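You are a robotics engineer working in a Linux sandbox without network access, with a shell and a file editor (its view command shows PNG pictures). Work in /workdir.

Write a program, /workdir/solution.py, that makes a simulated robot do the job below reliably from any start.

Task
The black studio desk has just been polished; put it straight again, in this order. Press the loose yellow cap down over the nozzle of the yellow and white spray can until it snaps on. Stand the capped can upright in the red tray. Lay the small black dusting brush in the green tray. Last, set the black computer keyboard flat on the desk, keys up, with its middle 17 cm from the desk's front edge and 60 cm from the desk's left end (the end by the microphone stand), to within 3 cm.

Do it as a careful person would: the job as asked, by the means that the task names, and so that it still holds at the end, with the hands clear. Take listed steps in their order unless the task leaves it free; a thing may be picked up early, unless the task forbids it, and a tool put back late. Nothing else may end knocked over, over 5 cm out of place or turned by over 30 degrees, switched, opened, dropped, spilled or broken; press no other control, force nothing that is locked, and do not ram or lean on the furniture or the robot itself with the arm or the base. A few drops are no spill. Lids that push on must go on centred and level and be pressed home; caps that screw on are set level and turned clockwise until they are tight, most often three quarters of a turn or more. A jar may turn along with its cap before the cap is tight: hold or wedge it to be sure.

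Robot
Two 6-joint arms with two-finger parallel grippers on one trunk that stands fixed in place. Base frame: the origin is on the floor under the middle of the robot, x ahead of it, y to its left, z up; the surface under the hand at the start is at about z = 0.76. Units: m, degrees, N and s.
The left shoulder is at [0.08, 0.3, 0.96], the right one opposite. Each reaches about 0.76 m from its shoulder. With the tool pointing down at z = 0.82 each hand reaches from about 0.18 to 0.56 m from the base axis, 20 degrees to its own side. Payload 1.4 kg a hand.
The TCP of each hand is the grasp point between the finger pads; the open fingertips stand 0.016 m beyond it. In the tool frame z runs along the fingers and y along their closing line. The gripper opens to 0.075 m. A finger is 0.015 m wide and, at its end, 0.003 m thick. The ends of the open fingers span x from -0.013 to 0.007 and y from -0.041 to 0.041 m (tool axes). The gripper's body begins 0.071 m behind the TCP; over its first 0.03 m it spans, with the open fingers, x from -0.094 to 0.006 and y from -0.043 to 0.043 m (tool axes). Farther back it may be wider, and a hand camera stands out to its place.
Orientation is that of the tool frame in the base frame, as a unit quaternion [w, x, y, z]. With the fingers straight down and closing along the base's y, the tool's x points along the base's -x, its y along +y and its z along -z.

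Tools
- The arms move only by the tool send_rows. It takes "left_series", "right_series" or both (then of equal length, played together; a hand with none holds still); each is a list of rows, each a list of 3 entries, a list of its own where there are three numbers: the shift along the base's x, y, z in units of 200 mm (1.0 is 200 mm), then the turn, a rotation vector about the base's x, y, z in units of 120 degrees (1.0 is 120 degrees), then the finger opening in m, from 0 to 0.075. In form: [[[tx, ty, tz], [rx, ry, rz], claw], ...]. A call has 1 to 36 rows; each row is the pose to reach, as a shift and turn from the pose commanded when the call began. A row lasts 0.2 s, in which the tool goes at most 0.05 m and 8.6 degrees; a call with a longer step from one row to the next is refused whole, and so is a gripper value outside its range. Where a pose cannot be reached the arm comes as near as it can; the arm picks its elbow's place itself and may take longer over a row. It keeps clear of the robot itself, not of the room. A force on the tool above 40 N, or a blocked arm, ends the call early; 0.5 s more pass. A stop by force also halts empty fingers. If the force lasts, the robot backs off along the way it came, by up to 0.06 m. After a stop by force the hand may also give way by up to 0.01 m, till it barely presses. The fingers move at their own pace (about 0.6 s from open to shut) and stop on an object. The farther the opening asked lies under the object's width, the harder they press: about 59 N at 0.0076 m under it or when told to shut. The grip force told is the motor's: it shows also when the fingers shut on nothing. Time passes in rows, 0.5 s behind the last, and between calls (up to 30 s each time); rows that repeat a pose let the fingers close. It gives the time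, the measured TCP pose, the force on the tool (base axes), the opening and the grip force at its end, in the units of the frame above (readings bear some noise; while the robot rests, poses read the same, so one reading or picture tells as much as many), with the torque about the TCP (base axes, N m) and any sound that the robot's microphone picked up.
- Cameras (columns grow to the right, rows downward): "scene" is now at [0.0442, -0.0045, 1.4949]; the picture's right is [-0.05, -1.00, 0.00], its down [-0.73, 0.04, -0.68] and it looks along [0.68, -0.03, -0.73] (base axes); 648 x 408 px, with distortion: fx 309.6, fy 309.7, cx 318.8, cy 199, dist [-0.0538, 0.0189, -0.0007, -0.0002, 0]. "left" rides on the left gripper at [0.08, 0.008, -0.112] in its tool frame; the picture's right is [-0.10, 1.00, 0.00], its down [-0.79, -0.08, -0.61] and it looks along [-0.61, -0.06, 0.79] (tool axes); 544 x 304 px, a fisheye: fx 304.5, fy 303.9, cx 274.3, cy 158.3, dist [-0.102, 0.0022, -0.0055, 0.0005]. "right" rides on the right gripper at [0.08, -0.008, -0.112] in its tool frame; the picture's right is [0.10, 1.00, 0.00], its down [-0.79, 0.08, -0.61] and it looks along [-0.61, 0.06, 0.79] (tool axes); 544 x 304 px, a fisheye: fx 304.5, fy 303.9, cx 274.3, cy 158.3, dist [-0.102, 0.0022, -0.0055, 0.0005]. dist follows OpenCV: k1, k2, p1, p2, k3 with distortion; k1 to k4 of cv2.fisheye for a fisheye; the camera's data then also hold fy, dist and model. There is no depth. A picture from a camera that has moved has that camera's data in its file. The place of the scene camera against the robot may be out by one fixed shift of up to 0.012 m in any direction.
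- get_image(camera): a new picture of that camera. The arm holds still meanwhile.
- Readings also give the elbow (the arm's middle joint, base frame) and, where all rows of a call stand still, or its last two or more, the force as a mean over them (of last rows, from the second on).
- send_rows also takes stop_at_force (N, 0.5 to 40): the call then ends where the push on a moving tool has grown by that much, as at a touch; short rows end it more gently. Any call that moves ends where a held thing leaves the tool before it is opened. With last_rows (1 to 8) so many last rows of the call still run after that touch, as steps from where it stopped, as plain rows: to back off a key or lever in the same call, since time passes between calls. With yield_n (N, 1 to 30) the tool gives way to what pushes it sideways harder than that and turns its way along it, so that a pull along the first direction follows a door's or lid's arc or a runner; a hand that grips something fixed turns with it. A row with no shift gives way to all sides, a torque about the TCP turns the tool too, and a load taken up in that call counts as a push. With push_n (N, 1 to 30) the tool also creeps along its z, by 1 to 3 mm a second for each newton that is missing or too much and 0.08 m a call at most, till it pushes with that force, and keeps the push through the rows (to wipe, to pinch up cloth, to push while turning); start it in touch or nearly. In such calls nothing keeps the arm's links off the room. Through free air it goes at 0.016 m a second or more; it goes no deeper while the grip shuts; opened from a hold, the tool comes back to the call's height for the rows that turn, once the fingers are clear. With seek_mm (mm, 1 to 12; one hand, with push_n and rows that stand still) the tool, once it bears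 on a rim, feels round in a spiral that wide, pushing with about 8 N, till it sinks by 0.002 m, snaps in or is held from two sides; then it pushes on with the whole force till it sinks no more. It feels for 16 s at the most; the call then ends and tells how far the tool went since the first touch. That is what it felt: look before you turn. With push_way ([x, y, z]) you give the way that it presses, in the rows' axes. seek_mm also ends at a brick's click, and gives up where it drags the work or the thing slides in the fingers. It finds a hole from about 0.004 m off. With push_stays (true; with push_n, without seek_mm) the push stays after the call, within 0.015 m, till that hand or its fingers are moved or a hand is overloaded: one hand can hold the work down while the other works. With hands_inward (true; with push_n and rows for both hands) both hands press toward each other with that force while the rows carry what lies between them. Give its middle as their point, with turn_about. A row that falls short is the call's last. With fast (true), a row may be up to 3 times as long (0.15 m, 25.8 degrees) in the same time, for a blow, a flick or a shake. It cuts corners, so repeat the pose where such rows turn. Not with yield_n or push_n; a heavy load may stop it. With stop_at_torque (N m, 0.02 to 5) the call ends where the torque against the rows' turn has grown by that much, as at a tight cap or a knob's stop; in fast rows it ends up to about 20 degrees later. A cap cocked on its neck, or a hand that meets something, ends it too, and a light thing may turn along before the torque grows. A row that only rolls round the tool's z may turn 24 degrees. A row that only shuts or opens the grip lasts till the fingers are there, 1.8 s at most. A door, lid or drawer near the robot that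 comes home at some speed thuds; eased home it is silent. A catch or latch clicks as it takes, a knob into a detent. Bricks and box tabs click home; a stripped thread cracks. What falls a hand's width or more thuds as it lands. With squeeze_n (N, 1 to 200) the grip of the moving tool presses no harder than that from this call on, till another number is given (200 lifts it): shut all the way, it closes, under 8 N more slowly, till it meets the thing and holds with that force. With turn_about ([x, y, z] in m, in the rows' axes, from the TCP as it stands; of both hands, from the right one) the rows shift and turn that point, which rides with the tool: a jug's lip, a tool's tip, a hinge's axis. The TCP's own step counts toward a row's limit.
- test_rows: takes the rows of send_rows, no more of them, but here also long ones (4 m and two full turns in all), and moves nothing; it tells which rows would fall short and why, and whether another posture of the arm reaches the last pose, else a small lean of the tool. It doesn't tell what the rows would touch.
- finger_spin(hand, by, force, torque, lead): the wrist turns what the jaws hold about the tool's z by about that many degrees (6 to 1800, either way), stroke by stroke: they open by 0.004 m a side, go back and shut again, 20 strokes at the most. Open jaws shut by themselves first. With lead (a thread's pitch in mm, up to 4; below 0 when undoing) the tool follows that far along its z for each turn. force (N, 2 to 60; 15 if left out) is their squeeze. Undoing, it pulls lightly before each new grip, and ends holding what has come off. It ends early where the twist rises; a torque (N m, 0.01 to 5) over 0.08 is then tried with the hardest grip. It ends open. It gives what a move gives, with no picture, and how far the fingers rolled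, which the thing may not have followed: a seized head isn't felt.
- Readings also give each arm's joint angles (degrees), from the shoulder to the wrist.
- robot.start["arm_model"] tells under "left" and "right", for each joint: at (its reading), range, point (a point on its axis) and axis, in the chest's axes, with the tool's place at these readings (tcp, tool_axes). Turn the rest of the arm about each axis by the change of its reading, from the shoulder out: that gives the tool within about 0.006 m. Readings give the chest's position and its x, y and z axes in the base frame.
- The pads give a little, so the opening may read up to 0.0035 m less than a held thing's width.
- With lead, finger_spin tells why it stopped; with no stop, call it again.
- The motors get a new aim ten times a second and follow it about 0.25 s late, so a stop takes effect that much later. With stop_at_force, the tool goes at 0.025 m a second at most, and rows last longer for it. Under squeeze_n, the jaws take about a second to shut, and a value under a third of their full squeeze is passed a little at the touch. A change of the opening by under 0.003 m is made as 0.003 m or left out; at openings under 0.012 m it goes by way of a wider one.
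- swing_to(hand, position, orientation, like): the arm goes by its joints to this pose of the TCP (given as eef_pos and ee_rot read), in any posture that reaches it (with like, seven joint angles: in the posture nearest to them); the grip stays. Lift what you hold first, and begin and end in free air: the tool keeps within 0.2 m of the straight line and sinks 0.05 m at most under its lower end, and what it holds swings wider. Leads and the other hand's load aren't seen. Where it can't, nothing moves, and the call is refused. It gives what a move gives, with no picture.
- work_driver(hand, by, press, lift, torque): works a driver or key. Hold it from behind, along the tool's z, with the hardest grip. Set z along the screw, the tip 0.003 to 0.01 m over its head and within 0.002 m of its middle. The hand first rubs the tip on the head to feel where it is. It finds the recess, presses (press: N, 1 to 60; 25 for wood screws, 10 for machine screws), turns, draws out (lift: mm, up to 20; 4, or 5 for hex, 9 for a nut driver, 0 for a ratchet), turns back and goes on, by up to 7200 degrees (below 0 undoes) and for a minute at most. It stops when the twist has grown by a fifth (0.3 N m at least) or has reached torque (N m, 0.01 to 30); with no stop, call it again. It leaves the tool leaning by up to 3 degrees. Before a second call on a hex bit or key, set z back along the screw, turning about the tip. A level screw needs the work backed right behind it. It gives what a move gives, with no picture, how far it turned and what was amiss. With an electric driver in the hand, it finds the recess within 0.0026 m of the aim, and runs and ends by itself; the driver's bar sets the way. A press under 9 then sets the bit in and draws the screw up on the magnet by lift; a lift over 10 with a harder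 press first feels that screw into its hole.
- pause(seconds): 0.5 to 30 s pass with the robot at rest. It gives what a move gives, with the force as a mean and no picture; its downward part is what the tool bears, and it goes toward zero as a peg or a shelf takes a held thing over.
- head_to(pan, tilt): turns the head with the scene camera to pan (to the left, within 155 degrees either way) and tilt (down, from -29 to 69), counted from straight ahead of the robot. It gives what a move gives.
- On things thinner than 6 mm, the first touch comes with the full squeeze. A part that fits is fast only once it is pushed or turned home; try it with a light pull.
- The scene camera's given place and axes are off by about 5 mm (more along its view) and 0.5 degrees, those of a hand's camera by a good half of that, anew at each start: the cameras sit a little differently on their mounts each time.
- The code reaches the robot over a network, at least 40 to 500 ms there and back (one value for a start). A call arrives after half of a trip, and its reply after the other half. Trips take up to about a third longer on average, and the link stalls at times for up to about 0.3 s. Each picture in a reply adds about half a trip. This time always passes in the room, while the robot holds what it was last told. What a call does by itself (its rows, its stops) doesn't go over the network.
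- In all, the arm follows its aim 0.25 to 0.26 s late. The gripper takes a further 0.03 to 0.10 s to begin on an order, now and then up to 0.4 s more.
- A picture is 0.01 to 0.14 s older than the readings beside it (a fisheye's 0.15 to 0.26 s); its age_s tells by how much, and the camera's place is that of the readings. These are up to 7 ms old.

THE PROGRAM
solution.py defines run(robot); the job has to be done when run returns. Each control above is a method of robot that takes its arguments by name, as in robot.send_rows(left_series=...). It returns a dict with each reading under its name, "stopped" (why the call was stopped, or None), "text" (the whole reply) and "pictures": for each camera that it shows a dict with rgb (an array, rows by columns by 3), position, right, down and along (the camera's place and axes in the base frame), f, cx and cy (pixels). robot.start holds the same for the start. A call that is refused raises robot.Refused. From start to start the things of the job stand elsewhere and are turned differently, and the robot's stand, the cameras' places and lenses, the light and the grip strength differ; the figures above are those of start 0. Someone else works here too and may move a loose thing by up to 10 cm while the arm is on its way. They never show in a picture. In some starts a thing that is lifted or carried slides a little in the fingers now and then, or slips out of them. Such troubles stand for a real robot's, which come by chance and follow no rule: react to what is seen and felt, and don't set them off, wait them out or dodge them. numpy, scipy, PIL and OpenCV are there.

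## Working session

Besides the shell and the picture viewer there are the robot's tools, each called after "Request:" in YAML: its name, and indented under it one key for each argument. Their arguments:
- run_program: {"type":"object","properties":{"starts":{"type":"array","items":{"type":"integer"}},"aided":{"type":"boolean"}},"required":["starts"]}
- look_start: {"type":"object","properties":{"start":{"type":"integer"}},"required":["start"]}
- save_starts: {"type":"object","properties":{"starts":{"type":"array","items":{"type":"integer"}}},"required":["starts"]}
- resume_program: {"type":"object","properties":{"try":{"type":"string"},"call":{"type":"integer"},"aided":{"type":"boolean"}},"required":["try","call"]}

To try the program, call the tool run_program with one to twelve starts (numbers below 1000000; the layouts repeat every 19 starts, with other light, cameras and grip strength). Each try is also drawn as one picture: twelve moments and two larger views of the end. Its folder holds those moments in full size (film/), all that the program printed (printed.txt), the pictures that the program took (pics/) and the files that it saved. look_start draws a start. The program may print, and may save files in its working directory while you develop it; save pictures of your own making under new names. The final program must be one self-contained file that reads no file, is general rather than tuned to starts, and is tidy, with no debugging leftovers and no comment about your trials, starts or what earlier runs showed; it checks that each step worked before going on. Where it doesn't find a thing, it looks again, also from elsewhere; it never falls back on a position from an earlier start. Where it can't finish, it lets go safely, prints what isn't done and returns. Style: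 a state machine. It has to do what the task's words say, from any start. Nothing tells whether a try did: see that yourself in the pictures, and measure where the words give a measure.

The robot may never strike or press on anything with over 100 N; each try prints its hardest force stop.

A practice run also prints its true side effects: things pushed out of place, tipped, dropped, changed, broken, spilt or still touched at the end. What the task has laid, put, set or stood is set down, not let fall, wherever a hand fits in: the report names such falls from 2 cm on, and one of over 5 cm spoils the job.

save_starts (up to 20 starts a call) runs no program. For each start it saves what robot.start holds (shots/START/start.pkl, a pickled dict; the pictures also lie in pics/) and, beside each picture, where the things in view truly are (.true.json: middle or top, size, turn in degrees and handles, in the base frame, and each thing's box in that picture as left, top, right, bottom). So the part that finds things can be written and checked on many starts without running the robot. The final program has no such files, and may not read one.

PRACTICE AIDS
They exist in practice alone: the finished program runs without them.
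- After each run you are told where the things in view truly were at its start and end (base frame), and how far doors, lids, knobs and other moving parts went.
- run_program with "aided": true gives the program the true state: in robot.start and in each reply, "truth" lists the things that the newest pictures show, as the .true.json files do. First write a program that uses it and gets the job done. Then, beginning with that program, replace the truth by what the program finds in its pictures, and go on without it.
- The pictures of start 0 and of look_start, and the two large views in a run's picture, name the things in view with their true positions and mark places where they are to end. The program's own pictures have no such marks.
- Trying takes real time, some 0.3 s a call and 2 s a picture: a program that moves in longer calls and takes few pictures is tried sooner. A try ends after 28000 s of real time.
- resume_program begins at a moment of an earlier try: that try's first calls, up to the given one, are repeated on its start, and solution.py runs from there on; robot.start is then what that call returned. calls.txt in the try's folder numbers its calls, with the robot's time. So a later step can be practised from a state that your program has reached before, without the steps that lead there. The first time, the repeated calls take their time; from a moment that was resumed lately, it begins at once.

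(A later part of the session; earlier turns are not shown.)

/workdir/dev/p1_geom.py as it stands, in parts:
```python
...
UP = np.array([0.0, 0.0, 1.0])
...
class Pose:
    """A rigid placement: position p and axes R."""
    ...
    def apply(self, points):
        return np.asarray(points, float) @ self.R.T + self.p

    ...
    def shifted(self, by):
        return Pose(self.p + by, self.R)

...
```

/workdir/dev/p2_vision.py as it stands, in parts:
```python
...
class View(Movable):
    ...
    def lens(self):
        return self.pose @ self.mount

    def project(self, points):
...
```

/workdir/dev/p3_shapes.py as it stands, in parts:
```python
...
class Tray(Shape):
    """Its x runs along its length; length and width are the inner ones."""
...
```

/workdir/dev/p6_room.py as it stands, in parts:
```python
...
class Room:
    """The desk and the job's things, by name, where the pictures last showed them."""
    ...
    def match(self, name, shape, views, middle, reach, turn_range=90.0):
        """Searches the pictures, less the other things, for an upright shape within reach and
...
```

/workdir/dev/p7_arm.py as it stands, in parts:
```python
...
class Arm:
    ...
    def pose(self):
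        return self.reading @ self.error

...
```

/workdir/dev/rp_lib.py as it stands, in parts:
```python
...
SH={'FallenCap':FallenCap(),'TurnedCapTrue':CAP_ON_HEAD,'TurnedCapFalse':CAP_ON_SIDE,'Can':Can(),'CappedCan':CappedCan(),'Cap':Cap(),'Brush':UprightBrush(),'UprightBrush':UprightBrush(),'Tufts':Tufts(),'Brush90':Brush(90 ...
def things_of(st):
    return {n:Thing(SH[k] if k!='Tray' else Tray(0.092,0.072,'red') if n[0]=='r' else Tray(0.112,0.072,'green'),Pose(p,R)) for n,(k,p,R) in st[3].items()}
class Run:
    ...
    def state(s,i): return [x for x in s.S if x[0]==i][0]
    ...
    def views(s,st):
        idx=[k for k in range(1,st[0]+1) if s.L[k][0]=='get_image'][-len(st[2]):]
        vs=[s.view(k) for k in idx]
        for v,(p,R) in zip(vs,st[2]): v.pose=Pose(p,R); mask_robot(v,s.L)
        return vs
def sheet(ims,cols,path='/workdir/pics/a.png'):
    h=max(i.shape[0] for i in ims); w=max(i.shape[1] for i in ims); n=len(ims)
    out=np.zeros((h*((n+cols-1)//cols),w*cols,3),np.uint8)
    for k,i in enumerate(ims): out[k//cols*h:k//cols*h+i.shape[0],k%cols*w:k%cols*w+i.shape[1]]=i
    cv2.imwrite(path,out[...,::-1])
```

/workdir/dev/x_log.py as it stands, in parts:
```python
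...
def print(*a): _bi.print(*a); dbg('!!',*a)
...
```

```bash
cd /workdir/dev; mkdir -p bak45 && cp p*.py bak45/; cd /workdir/runs; for s in 31 22 8; do grep -E '^(== (turn|fetch)|HOW)' 045_start$s/log.txt | sed 's/ t [0-9.]*//' | cut -c1-70 | tr '\n' ';' | cut -c1-600; echo; done; grep -E '^(==|!!|HOW|   S|   \*\*)' 045_start16/log.txt | sed "s/ t [0-9.]*//; s/'keyboard.*'brush'/brush/; s/ off .*spare/ spare/" | cut -c1-100 | tr '\n' ';' | cut -c1-3800
```

```text
== fetch_can 16;HOW 93 TurnedCap False [476. 148. 760.] 14 [1. 1.];== turn_cap 94;HOW 135 TurnedCap False [387.  71. 760.] -45 [1. 1.];HOW 139 TurnedCap False [382.  71. 760.] 135 [1. 1.];== turn_cap 140;HOW 178 Cap True [362.  49. 760.] -160 [1. 1.];

== fetch_can 16;HOW 90 TurnedCap False [458.   6. 760.] -52 [1. 1.];HOW 94 TurnedCap False [458.   8. 760.] 128 [1. 1.];== turn_cap 95;HOW 133 Cap True [460.  -6. 760.] -169 [1. 1.];

== fetch_can 16;HOW 93 TurnedCap False [358.  60. 760.] 68 [1. 1.];== turn_cap 94;HOW 134 Cap True [323.  57. 760.] -164 [1.   0.96];

== survey 3;   S {brush: (368, -144, 6)} spare -0.1152 -0.0944;== take_cap 16;== fetch_can 16;== put_down 33;== survey 48;   S {'can': (322, -217, 147), 'cap': (352, -6, 173), 'red tray': (484, -137, -88), 'green tray': (4;== take_cap 59;!! bring_cap: the cap has slipped out;== back_off 81;== survey 84;   S {brush: (368, -145, 7)} spare -0.1564 -0.0937;== take_cap 90;== fetch_can 90;== put_down 107;== survey 122;   S {brush: (367, -146, 7)} spare -0.1537 -0.0924;== take_cap 128;== inspect_cap 128;HOW 132 TurnedCap False [367. -75. 760.] 138 [1. 1.];HOW 136 TurnedCap False [365. -74. 760.] -40 [1.   0.88];== turn_cap 137;== put_down 150;== survey 160;   S {brush: (366, -145, 5)} spare -0.1515 -0.0910;== take_cap 166;== inspect_cap 166;HOW 170 Cap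 True [322. -20. 760.] 173 [1.   0.94];== take_cap 171;== bring_cap 188;== seat_cap 196;== press_cap 203;   ** 210  ['heard: snap'];== lift_can 216;== stand_can 220;== survey 239;   S {brush: (368, -145, 6)} spare 0.0021 -0.0923;== take_brush 245;!! take_brush: the brush is not where it should be;== back_off 251;== survey 251;   S {brush: (416, -241, 3)} spare 0.0033 -0.0111;== take_brush 267;!! take_brush: no clear way to the brush;== back_off 268;== survey 268;   S {brush: (370, -47, 6)} spare 0.0001 -0.1905;== take_brush 279;== lay_brush 295;== survey 312;   S {brush: (431, -258, 0)} spare 0.0004 0.0060;== shift_keyboard 323;== survey 366;   S {brush: (431, -258, 0)} spare 0.0026 0.0060;== shift_keyboard 378;!! shift_keyboard: the keyboard does not give way;== back_off 409;== survey 409;   S {brush: (431, -259, 0)} spare 0.0030 0.0060;== shift_keyboard 421;== survey 448;   S {brush: (415, -237, 0)} spare 0.0042 -0.0101;== take_brush 460;!! take_brush: no clear way to the brush;== back_off 461;== survey 461;   S {brush: (431, -252, -5)} spare 0.0034 0.0051;== shift_keyboard 477;== survey 507;   S {brush: (430, -260, 0)} spare 0.0032 0.0060;== finish 519;!! The desk is put straight.;
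```

```bash
cd /workdir/dev; awk '/== survey 251/,/== survey 268/' ../runs/045_start16/log.txt | cut -c1-230; awk '/== survey 448/,/== shift_keyboard 477/' ../runs/045_start16/log.txt | cut -c1-230; python - <<'EOF'
from rp_lib import *
R=Run('045_start16')
print([(i,list(r['pictures'])) for i,(t,r) in enumerate(R.L) if t=='get_image' and (250<i<280 or 447<i<478)])
print([(s[0],s[3]['brush'][0]) for s in R.S if 'brush' in s[3] and (250<s[0]<280 or 447<s[0]<478)])
EOF
```

```text
== survey 251 t 340.7
  252 r [ 320 -451 1001] miss [-0.5  0.6 -0.9  0.   0.1 -0. ] w48.0
  259 r [ 307 -167 1021] miss [ 0.4 -1.1 -0.6 -0.5 -0.   0.1] w74.9
   L 261 err [-1.6  0.2  4.8 -2.8 -0.7  3. ]  can [ 487 -136  763] 1.0/1.0 red [ 482 -136  760] 1.0/0.8 gre [ 432 -254  760] 1.0/0.9 bru? [368 -47 760] 0.6/0.6 
  264 r [ 338 -277 1015] miss [ 0.8  1.1  5.3  0.8 -0.7 -0.1] w74.9
   L 266 err [-2.9  1.6  4.6 -3.1 -0.5  3.2]  can [ 487 -136  763] 1.0/1.0 red [ 482 -137  760] 1.0/0.6 gre [ 432 -255  760] 1.0/1.0 bru [369 -47 760] 0.6/0.8 
   S {'keyboard': (351, 466, -1), 'desk': (252, 896, 0), 'can': (487, -136, 157), 'red tray': (482, -137, -86), 'green tray': (432, -255, -1), 'brush': (416, -241, 3)} off [ 0.0684 -0.1706] spare 0.0033 -0.0111
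== take_brush 267 t 361.9
!! take_brush: no clear way to the brush
== back_off 268 t 365.4
== survey 268 t 365.4
== survey 448 t 623.5
  449 r [ 318 -453 1001] miss [ 1.5  2.6 -0.6  0.4 -0.3 -0.1] w74.9
  451 l [  60  560 1002] miss [-0.7 -0.1 -2.5  0.   0.2 -0.1] w0.0
  457 r [ 306 -165 1018] miss [ 0.9 -3.1  1.8 -0.7 -0.5 -0.1] w74.9
   L 459 err [-4.9 -0.9  7.5 -3.   0.3  2.6]  can [ 486 -137  763] 1.0/1.0 red [ 482 -138  760] 1.0/0.9 gre [ 431 -255  760] 1.0/1.0 bru [ 421 -228  760] 1.0/0.7 
   S {'keyboard': (402, 307, -4), 'desk': (251, 895, 0), 'can': (486, -137, 157), 'red tray': (482, -138, -88), 'green tray': (431, -255, 0), 'brush': (415, -237, 0)} off [ 0.0168 -0.0122] spare 0.0042 -0.0101
== take_brush 460 t 642.0
!! take_brush: no clear way to the brush
== back_off 461 t 646.8
== survey 461 t 646.8
  462 r [ 317 -453 1000] miss [ 2.2  2.7  0.   0.8 -0.1 -0.2] w48.0
  469 r [ 306 -166 1021] miss [ 1.5 -2.2 -0.9 -0.7 -0.6  0.1] w74.9
   L 471 err [-5.5 -2.   7.4 -2.9  0.4  2.8]  can [ 486 -138  763] 1.0/1.0 red [ 482 -139  760] 0.9/0.9 gre [ 431 -256  760] 1.0/1.0 bru [ 421 -229  760] 1.0/0.7 
  474 r [ 339 -276 1019] miss [-0.2  0.9  0.6  0.6 -0.1  0. ] w74.9
   L 476 err [-4.2  0.1  6.8 -3.2 -0.1  2.9]  can [ 486 -138  763] 1.0/1.0 red [ 481 -139  760] 1.0/0.8 gre [ 431 -256  760] 0.9/0.9 bru! [ 432 -265  760] 0.3/0.3 
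   S {'keyboard': (402, 307, -4), 'desk': (251, 895, 0), 'can': (486, -138, 157), 'red tray': (481, -139, -88), 'green tray': (431, -256, -1), 'brush': (431, -252, -5)} off [ 0.0168 -0.0123] spare 0.0034 0.0051
== shift_keyboard 477 t 670.6
[(254, ['scene']), (256, ['scene']), (260, ['scene']), (261, ['right']), (265, ['scene']), (266, ['right']), (271, ['scene']), (273, ['scene']), (277, ['scene']), (278, ['right']), (452, ['scene']), (454, ['scene']), (458, ['scene']), (459, ['right']), (464, ['scene']), (466, ['scene']), (470, ['scene']), (471, ['right']), (475, ['scene']), (476, ['right'])]
[(261, 'UprightBrush'), (266, 'UprightBrush'), (278, 'UprightBrush'), (459, 'UprightBrush'), (471, 'UprightBrush'), (476, 'UprightBrush')]
```

```bash
cd /workdir/dev; cat > t102.py <<'EOF'
from rp_lib import *
R=Run('045_start16'); ims=[]
for i in (266,459,476):
    st=R.state(i); T=things_of(st); room=Room(); room.things=T; T.pop('brush')
    for v in R.views(st):
        tray=T['green tray'].pose.shifted(Tray.floor*UP)
        m=room.match('brush',SH['Brush'],[v],tray,0.024,32.0)
        area = T["desk"].pose @ Pose([0.145, -1.03, 0]), (0.14, 0.32)
        ms=[room.match('brush',SH[k],[v],*area) for k in ('Brush','Tufts')]
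        print(i,v.name,[((x.pose.p[:2]*1000).round(),round(x.pose.yaw),round(x.merit,2)) for x in [m]+ms])
        c=tray.p; u=v.project(c); h=int(0.1*v.K[0,0]/np.linalg.norm(c-v.lens.p)); im=(255*(v.rgb/255)**.7).astype(np.uint8)
        pad=cv2.copyMakeBorder(im,400,400,400,400,cv2.BORDER_CONSTANT); x0,y0=int(u[0])-h,int(u[1])-h
        cr=cv2.resize(pad[y0+400:y0+400+2*h,x0+400:x0+400+2*h],(260,260),interpolation=cv2.INTER_CUBIC)
        q=v.project(m.pose.apply(np.array([[-.049,-.013,.034],[.049,-.013,.034],[.049,.013,.034],[-.049,.013,.034]])))
        cv2.polylines(cr,[((q-[x0,y0]+.5)*130/h).astype(np.int32)],True,(255,0,0),1); ims.append(cr)
sheet(ims[0::2]+ims[1::2],3)
EOF
python t102.py
```

```text
266 scene [(array([ 448., -237.]), -29, 0.45), (array([368., -44.]), 6, 0.81), (array([ 474., -401.]), -74, 0.53)]
266 right [(array([ 416., -241.]), 3, 0.81), (array([372., -46.]), 6, 0.92), (array([ 510., -136.]), -42, 0.59)]
459 scene [(array([ 425., -267.]), -12, 0.8), (array([ 425., -269.]), -18, 0.79), (array([ 333., -393.]), -90, 0.43)]
459 right [(array([ 415., -237.]), 0, 0.83), (array([ 389., -229.]), 2, 0.86), (array([249., -76.]), -54, 0.54)]
476 scene [(array([ 425., -260.]), -1, 0.78), (array([ 417., -228.]), 2, 0.83), (array([ 470., -397.]), -74, 0.52)]
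476 right [(array([ 431., -252.]), -5, 0.82), (array([ 393., -318.]), -6, 0.83), (array([ 497., -168.]), 2, 0.58)]
```

View /workdir/pics/a.png

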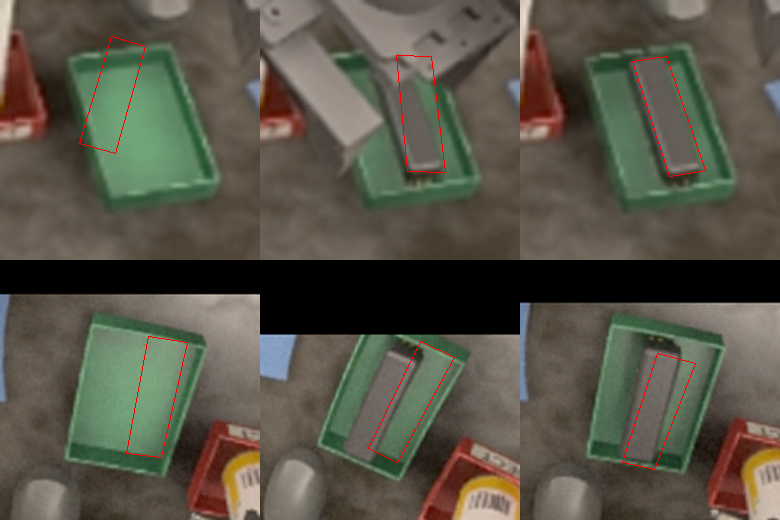

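```bash
cd /workdir/dev && ls && wc -l p*.py && cat p3_shapes.py
```

```text
bak33
bak34
bak35
bak39
bak45
base.py
bl.py
brush_looks.pkl
build.sh
e1.py
e10.py
e2.py
e3.py
e4.py
e5.py
e6.py
e7.py
e8.py
e9.py
e_tmp.py
ed.py
lib.py
mont.py
mv.py
old_p7c.py
old_p8.py
old_p8b.py
old_p8c.py
p1_geom.py
p2_vision.py
p3_shapes.py
p4_find.py
p5_body.py
p6_room.py
p7_arm.py
p8_job.py
rp.py
rp_lib.py
show.sh
sm.sh
t1.py
t10.py
t100.py
t101.py
t102.py
t11.py
t12.py
t13.py
t14.py
t15.py
t16.py
t17.py
t18.py
t19.py
t2.py
t20.py
t21.py
t22.py
t23.py
t24.py
t3.py
t30.py
t31.py
t32.py
t33.py
t34.py
t35.py
t36.py
t37.py
t4.py
t40.py
t41.py
t42.py
t43.py
t44.py
t45.py
t46.py
t47.py
t48.py
t49.py
t5.py
t50.py
t51.py
t52.py
t53.py
t54.py
t55.py
t56.py
t57.py
t58.py
t59.py
t6.py
t60.py
t61.py
t62.py
t63.py
t64.py
t65.py
t66.py
t67.py
t68.py
t69.py
t7.py
t70.py
t71.py
t72.py
t73.py
t74.py
t75.py
t76.py
t77.py
t78.py
t79.py
t8.py
t80.py
t81.py
t82.py
t83.py
t84.py
t85.py
t86.py
t87.py
t88.py
t89.py
t9.py
t90.py
t91.py
t92.py
t93.py
t94.py
t95.py
t96.py
t97.py
t98.py
t99.py
x_arm.py
x_cap.py
x_dbg.py
x_kb.py
x_log.py
x_roll.py
x_tmp.py
   173 p1_geom.py
   336 p2_vision.py
   294 p3_shapes.py
    69 p4_find.py
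    37 p5_body.py
   154 p6_room.py
   283 p7_arm.py
   851 p8_job.py
  2197 total


# ---------------------------------------------------------------- the things' shapes

def lattice(x, y, z):
    return block(np.atleast_1d(x), np.atleast_1d(y), np.atleast_1d(z))


class Mark:
    """Places on a thing where a layer reads `full` when the thing is there and `none` when it
    is not; with `across`, the layer's fall over that vector at each place."""

    def __init__(self, layer, none, full, points, across=None):
        self.layer, self.none, self.full = layer, none, full
        self.points = points if across is None else points - np.array(across) / 2
        self.against = None if across is None else points + np.array(across) / 2


class Shape:
    """A convex solid whose origin is the middle of its underside. It is searched for by its
    marks, in steps of `step` m and `yaw_step` degrees, and found where the likeness reaches
    `sure`; a round shape is turned to face the eye along its x. Its edges then fix its pose,
    and confirm it if the share `enough` of them lies on edges of the picture."""
    is_round, is_black = False, False
    step, yaw_step, sure, enough = 0.003, 10.0, 0.8, 0.6
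    play = spread(0.005, 0.005, 4.0, 4.0)  # how far it may move in the fingers between two looks, in the tool's axes
    marks = ()

    def __init__(self, solid):
        self.solid = solid
        self.parts = [solid]
        self.skin = skin(solid, max(0.012, np.ptp(solid) / 10)) if len(solid) == 8 else solid[::3]
        self.low, self.high = solid.min(0), solid.max(0)
        self.reach = np.hypot(*solid[:, :2].T).max()

    def marks_from(self, eye):
        return self.marks

    def distance(self, points):
        """How far points, in the shape's own frame, lie outside it."""
        beyond = np.maximum(self.low - points, points - self.high)
        if self.is_round:
            beyond = np.c_[np.hypot(*points[:, :2].T) - self.reach, beyond[:, 2]]
        return np.linalg.norm(np.maximum(beyond, 0), axis=1) + np.minimum(beyond.max(1), 0)


def sides(x, y, z):
    """Points on the four sides of a rectangle, as (points, outward direction) pairs."""
    along = lambda half: np.linspace(-0.8, 0.8, int(np.clip(half / 0.005, 3, 10))) * half
    return ([(lattice(s * x, along(y), z), np.array([s, 0.0, 0.0])) for s in (-1, 1)]
            + [(lattice(along(x), s * y, z), np.array([0.0, s, 0.0])) for s in (-1, 1)])


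def rectangle_edges(x, y, z, corner, *style, **more):
    edges = []
    for s in (-1, 1):
        edges.append(line_edge((s * x, corner - y, z), (s * x, y - corner, z), (s, 0, 0), *style, **more))
        edges.append(line_edge((corner - x, s * y, z), (x - corner, s * y, z), (0, s, 0), *style, **more))
    return edges


def yellow_outline(solid, eye):
    """The cap's outline, less its top where that is seen so flatly that it shines white."""
    outline, top = outline_edge(solid, eye, "yellow", 12), solid[:, 2].max()
    grazing = eye[2] - top < 0.55 * np.hypot(*eye[:2])
    return outline.only(outline.points[:, 2] < top - 0.006) if grazing else outline


class Cap(Shape):
    """Fingers that close along its y flatten it to `width`."""
    is_round = True
    radius, top_radius, height, corner = 0.0279, 0.0275, 0.0517, 0.0036
    pinched, propped = 0.0522, 0.0565  # its width in the fingers: in free air, and over the can's collar

    def __init__(self, width=2 * radius):
        arc = np.radians([0, 30, 60, 90])
        rounding = np.c_[self.top_radius - self.corner * (1 - np.cos(arc)),
                         self.height - self.corner * (1 - np.sin(arc))]
        super().__init__(lathe([(self.radius, 0.0), *rounding]) * [1, width / 2 / self.radius, 1])
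        r, h = self.radius, self.height
        rim = np.array([[0, r, h / 2], [0, -r, h / 2], [0, r, h / 4], [0, -r, h / 4], [r, 0, 0], [-r, 0, h]])
        self.marks = [Mark("yellowish", 45, 85, lathe([(0.017, h / 2)], 8)),
                      Mark("yellowish", 10, 50, rim, 0.5 * rim * [1, 1, 0])]

    def edges(self, eye):
        return [yellow_outline(self.solid, eye)]


class FallenCap(Shape):
    """The room that the cap takes while it is not known how it lies."""
    height = 2 * Cap.radius

    def __init__(self):
        super().__init__(lathe([(Cap.radius, 0.0), (Cap.radius, self.height)]))

    def edges(self, eye):
        return []


class TurnedCap(Shape):
    """The cap on its side, with its top toward +x (pitch 90), or on its head (pitch 180)."""

    def __init__(self, pitch):
        axes = turn([0, np.radians(pitch), 0])
        solid = (Cap().solid - Cap.height / 2 * UP) @ axes.T
        self.is_round, self.height, self.top = pitch == 180, np.ptp(solid[:, 2]), axes[:, 2]
        super().__init__(solid + self.height / 2 * UP)

    def edges(self, eye):
        return [outline_edge(self.solid, eye, "yellow", 12)]


CAP_ON_SIDE, CAP_ON_HEAD = TurnedCap(90), TurnedCap(180)


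class Can(Shape):
    is_round = True
    radius, foot, band, shoulder, seat, height = 0.0278, 0.0024, 0.1543, 0.1609, 0.1645, 0.195

    def __init__(self):
        self.body = lathe([(self.radius, self.foot), (self.radius, self.shoulder)])
        super().__init__(np.vstack([self.body, lathe([(0.023, 0.172), (0.016, 0.184), (0.008, self.height)])]))
        flanks = lattice(0, (-self.radius, self.radius), (0.08, 0.11, 0.14))
        front = np.array([self.radius * level(a) for a in (-35, 0, 35)])
        self.marks = [Mark("pale", 0, 30, flanks, 0.6 * flanks * [0, 1, 0]),
                      Mark("pale", 85, 125, np.vstack([front + 0.11 * UP, front + 0.14 * UP])),
                      Mark("yellowish", 5, 35, front + 0.1485 * UP, -0.018 * UP)]

    def edges(self, eye):
        outline = outline_edge(self.body, eye, "pale", 10, count=120)
        return [outline.only(outline.points[:, 2] < self.shoulder - 0.002),
                arc_edge(self.radius, self.band, eye, UP, "white", 20, weight=2.0)]


class CappedCan(Shape):
    is_round = True
    radius, height = Can.radius, Can.seat + Cap.height

    def __init__(self):
        self.can, self.top = Can(), Cap().solid + Can.seat * UP
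        super().__init__(np.vstack([self.can.body, self.top]))
        self.marks = self.can.marks + [Mark("yellowish", 45, 85, lathe([(0.017, Can.seat + 0.024)], 8))]

    def edges(self, eye):
        cap = yellow_outline(self.top, eye)
        return self.can.edges(eye) + [cap.only(cap.points[:, 2] > Can.seat + 0.003)]


class Tray(Shape):
    """Its x runs along its length; length and width are the inner ones."""
    step = 0.004
    wall, height, floor = 0.0045, 0.0256, 0.003

    def __init__(self, length, width, colour):
        self.length, self.width, self.colour = length, width, colour
        x, y = length / 2 + self.wall, width / 2 + self.wall
        super().__init__(block((-x, x), (-y, y), (0, self.height)))
        self.parts = ([block((s * x, s * length / 2), (-y, y), (0, self.height)) for s in (-1, 1)]
                      + [block((-x, x), (s * y, s * width / 2), (0, self.height)) for s in (-1, 1)])
        inside = np.vstack([points for points, _ in sides(x - 0.008, y - 0.008, 0.012)])
        rim = sides(x + 0.002, y + 0.002, 0.012)
        self.marks = [Mark(colour, 25, 55, inside),
                      Mark(colour, 10, 45, np.vstack([p for p, _ in rim]),
                           np.vstack([0.028 * out + 0 * p for p, out in rim]))]

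    def edges(self, eye):
        """The outline, less the foot of the long walls, where a label may be."""
        outline = outline_edge(self.solid, eye, self.colour, 10)
        return [outline.only((outline.points[:, 2] > 0.002) | (np.abs(outline.points[:, 1]) < self.width / 2))]

    def spare(self, points):
        """How far points, in the tray's own frame, keep inside its walls."""
        return float((np.array([self.length, self.width]) / 2 - np.abs(points[:, :2])).min())


class Brush(Shape):
    """Its x runs along its length; `roll` is its turn about that from standing on its tufts."""
    is_black = True
    enough = 0.55
    near = 0.26  # from within this distance, the outline of its stock shows
    play = np.r_[0.003, 0.002, 0.003, np.radians([1.0, 3.0, 1.0])]

    def __init__(self, roll):
        ball = lathe([(0.005 * np.cos(a), 0.005 * np.sin(a)) for a in np.radians(np.arange(-90, 91, 22.5))], 16)
        stock = np.vstack([corner + ball for corner in block((-0.045, 0.045), (-0.0087, 0.0087), (0.018, 0.029))])
        tufts = block((-0.045, 0.045), (-0.0094, 0.0094), (0.0005, 0.013))
        self.roll, rolled = roll, turn([np.radians(roll), 0, 0])
        _, self.width, self.height = np.abs(rolled @ [0.1, 0.028, 0.034])
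        self.stock, self.tufts = ((part - 0.017 * UP) @ rolled.T + self.height / 2 * UP for part in (stock, tufts))
        super().__init__(block((-0.05, 0.05), (-self.width / 2, self.width / 2), (0, self.height)))

    def stock_outline(self, eye):
        return outline_edge(self.stock, eye, "any", 2.5, count=100, reach=0.003)

    def edges(self, eye):
        tufts = unhidden(outline_edge(self.tufts, eye, "sandy", 4, count=50, reach=0.004), self.stock, eye)
        stock = unhidden(self.stock_outline(eye), self.tufts, eye)
        return [tufts, stock] if np.linalg.norm(eye) < self.near else [tufts]


FALLEN_BRUSHES = {roll: Brush(roll) for roll in (90, -90, 180)}


class UprightBrush(Brush):
    """Its even back is lighter than its flanks and its shadow."""
    step, yaw_step, enough = 0.002, 4.0, 0.7
    back = (0.049, 0.013, 0.034)

    def __init__(self):
        super().__init__(0)
        spine = lattice(np.linspace(-0.038, 0.038, 7), 0, self.height)
        self.marks = [Mark("colourful", 85, 60, spine[::3]), Mark("shade", 310, 290, spine[::3]),
                      Mark("rough", 3.0, 1.5, spine)]

    def marks_from(self, eye):
        marks = list(self.marks)
        for points, out in sides(*self.back):
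            contrast = (4, 26) if eye @ out > 0.25 * eye[2] else (0, 8)
            parts = np.array_split(points, 2 if out[1] else 1)
            marks += [Mark("plain", *contrast, part, 0.006 * out) for part in parts]
        return marks

    def edges(self, eye):
        """From afar or from the side, its back; near by and end on, the outline of its stock,
        the shine along its end and the tufts below."""
        if np.linalg.norm(eye) > self.near or abs(eye[0]) < abs(eye[1]) + 0.06:
            from_above = eye[2] > 0.8 * np.hypot(*eye[:2])
            return rectangle_edges(*self.back, 0.004, "plain", 3, step=0.003, reach=0.004) if from_above else []
        end = np.array([np.sign(eye[0]), 1, 1])

        def piece(a, b, outward, *style):
            return line_edge(a * end, b * end, outward * end, *style, step=0.0007, reach=0.003)

        edges = [self.stock_outline(eye),
                 piece((0.0488, -0.008, 0.0322), (0.0488, 0.008, 0.0322), (1, 0, -1), "shade", 4)]
        if eye[2] < 2.4 * (abs(eye[0]) - 0.045):
            edges.append(piece((0.045, -0.007, 0.0007), (0.045, 0.007, 0.0007), -UP, "warm", 2.5))
            edges += [piece((0.045, y, 0.002), (0.045, y, 0.006), (0, y, 0), "warm", 2.5) for y in (-0.0094, 0.0094)]
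        return edges


class Tufts(Shape):
    """What shows from afar of a brush that has fallen on its side or on its back: a sandy bar."""
    is_black = True
    yaw_step, enough = 4.0, 0.3
    width, height = 0.015, 0.028

    def __init__(self):
        super().__init__(block((-0.045, 0.045), (-self.width / 2, self.width / 2), (0, self.height)))
        self.bar = block((-0.045, 0.045), (-self.width / 2, self.width / 2), (0.014, self.height))
        self.marks = [Mark("sandy", 9, 22, lattice(np.linspace(0.005, 0.035, 4) * end, 0.01 * side, 0.022),
                           (0, 0.02 * side, 0)) for end in (-1, 1) for side in (-1, 1)]
        self.marks += [Mark("sandy", 9, 22, lattice(0.05 * end, (-0.002, 0.002), 0.022), (0.026 * end, 0, 0))
                       for end in (-1, 1)]

    def edges(self, eye):
        return [outline_edge(self.bar, eye, "sandy", 4, count=50)]


class Keyboard(Shape):
    """Its y runs along its length; `plate` is the height of its body, `height` that of its keys."""
    is_black = True
    step, yaw_step = 0.004, 2.0
    depth, length, plate, height = 0.142, 0.442, 0.016, 0.029

    def __init__(self):
        x, y = self.depth / 2, self.length / 2
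        super().__init__(block((-x, x), (-y, y), (0, self.height)))
        keys = lattice((-0.04, 0, 0.04), np.linspace(-0.195, 0.195, 9), self.plate)
        beyond = [lattice((-0.03, 0, 0.03), end * (y + 0.025), self.plate) for end in (-1, 1)]
        self.marks = [Mark("busy", 2, 4.5, keys)] + [Mark("busy", 4.5, 2.5, points) for points in beyond]
        self.marks += [Mark("shade", -4, 10, points, 0.012 * out) for points, out in sides(x, y, self.plate)]

    def edges(self, eye):
        return rectangle_edges(self.depth / 2, self.length / 2, self.plate, 0.01, "shade", 4, step=0.008, reach=0.011)


class Desk(Shape):
    """Its origin is the top's front left corner: the top lies toward +x and -y."""
    is_black = True
    yaw_step, sure = 0.5, 0.7
    height = 0.0

    def __init__(self):
        super().__init__(block((0, 0.4), (-1.3, 0), (-0.02, 0)))
        self.parts = []
        end = lattice(np.linspace(0.02, 0.2, 10), 0, 0)
        self.marks = [Mark("shade", 0, 15, lattice(0, np.linspace(-1.2, -0.1, 30), 0), (-0.008, 0, 0)),
                      Mark("shade", 0, -25, end, (0, 0.016, 0)),
                      Mark("shade", 305, 280, lattice((0.05, 0.1, 0.15, 0.2), (-0.02, -0.04, -0.07, -0.1), 0))]

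    def edges(self, eye):
        return [line_edge((0, -1.3, 0), (0, -0.05, 0), (-1, 0, 0), "shade", 6, step=0.015),
                line_edge((0.01, 0, 0), (0.22, 0, 0), (0, -1, 0), "shade", 12, step=0.008)]
```

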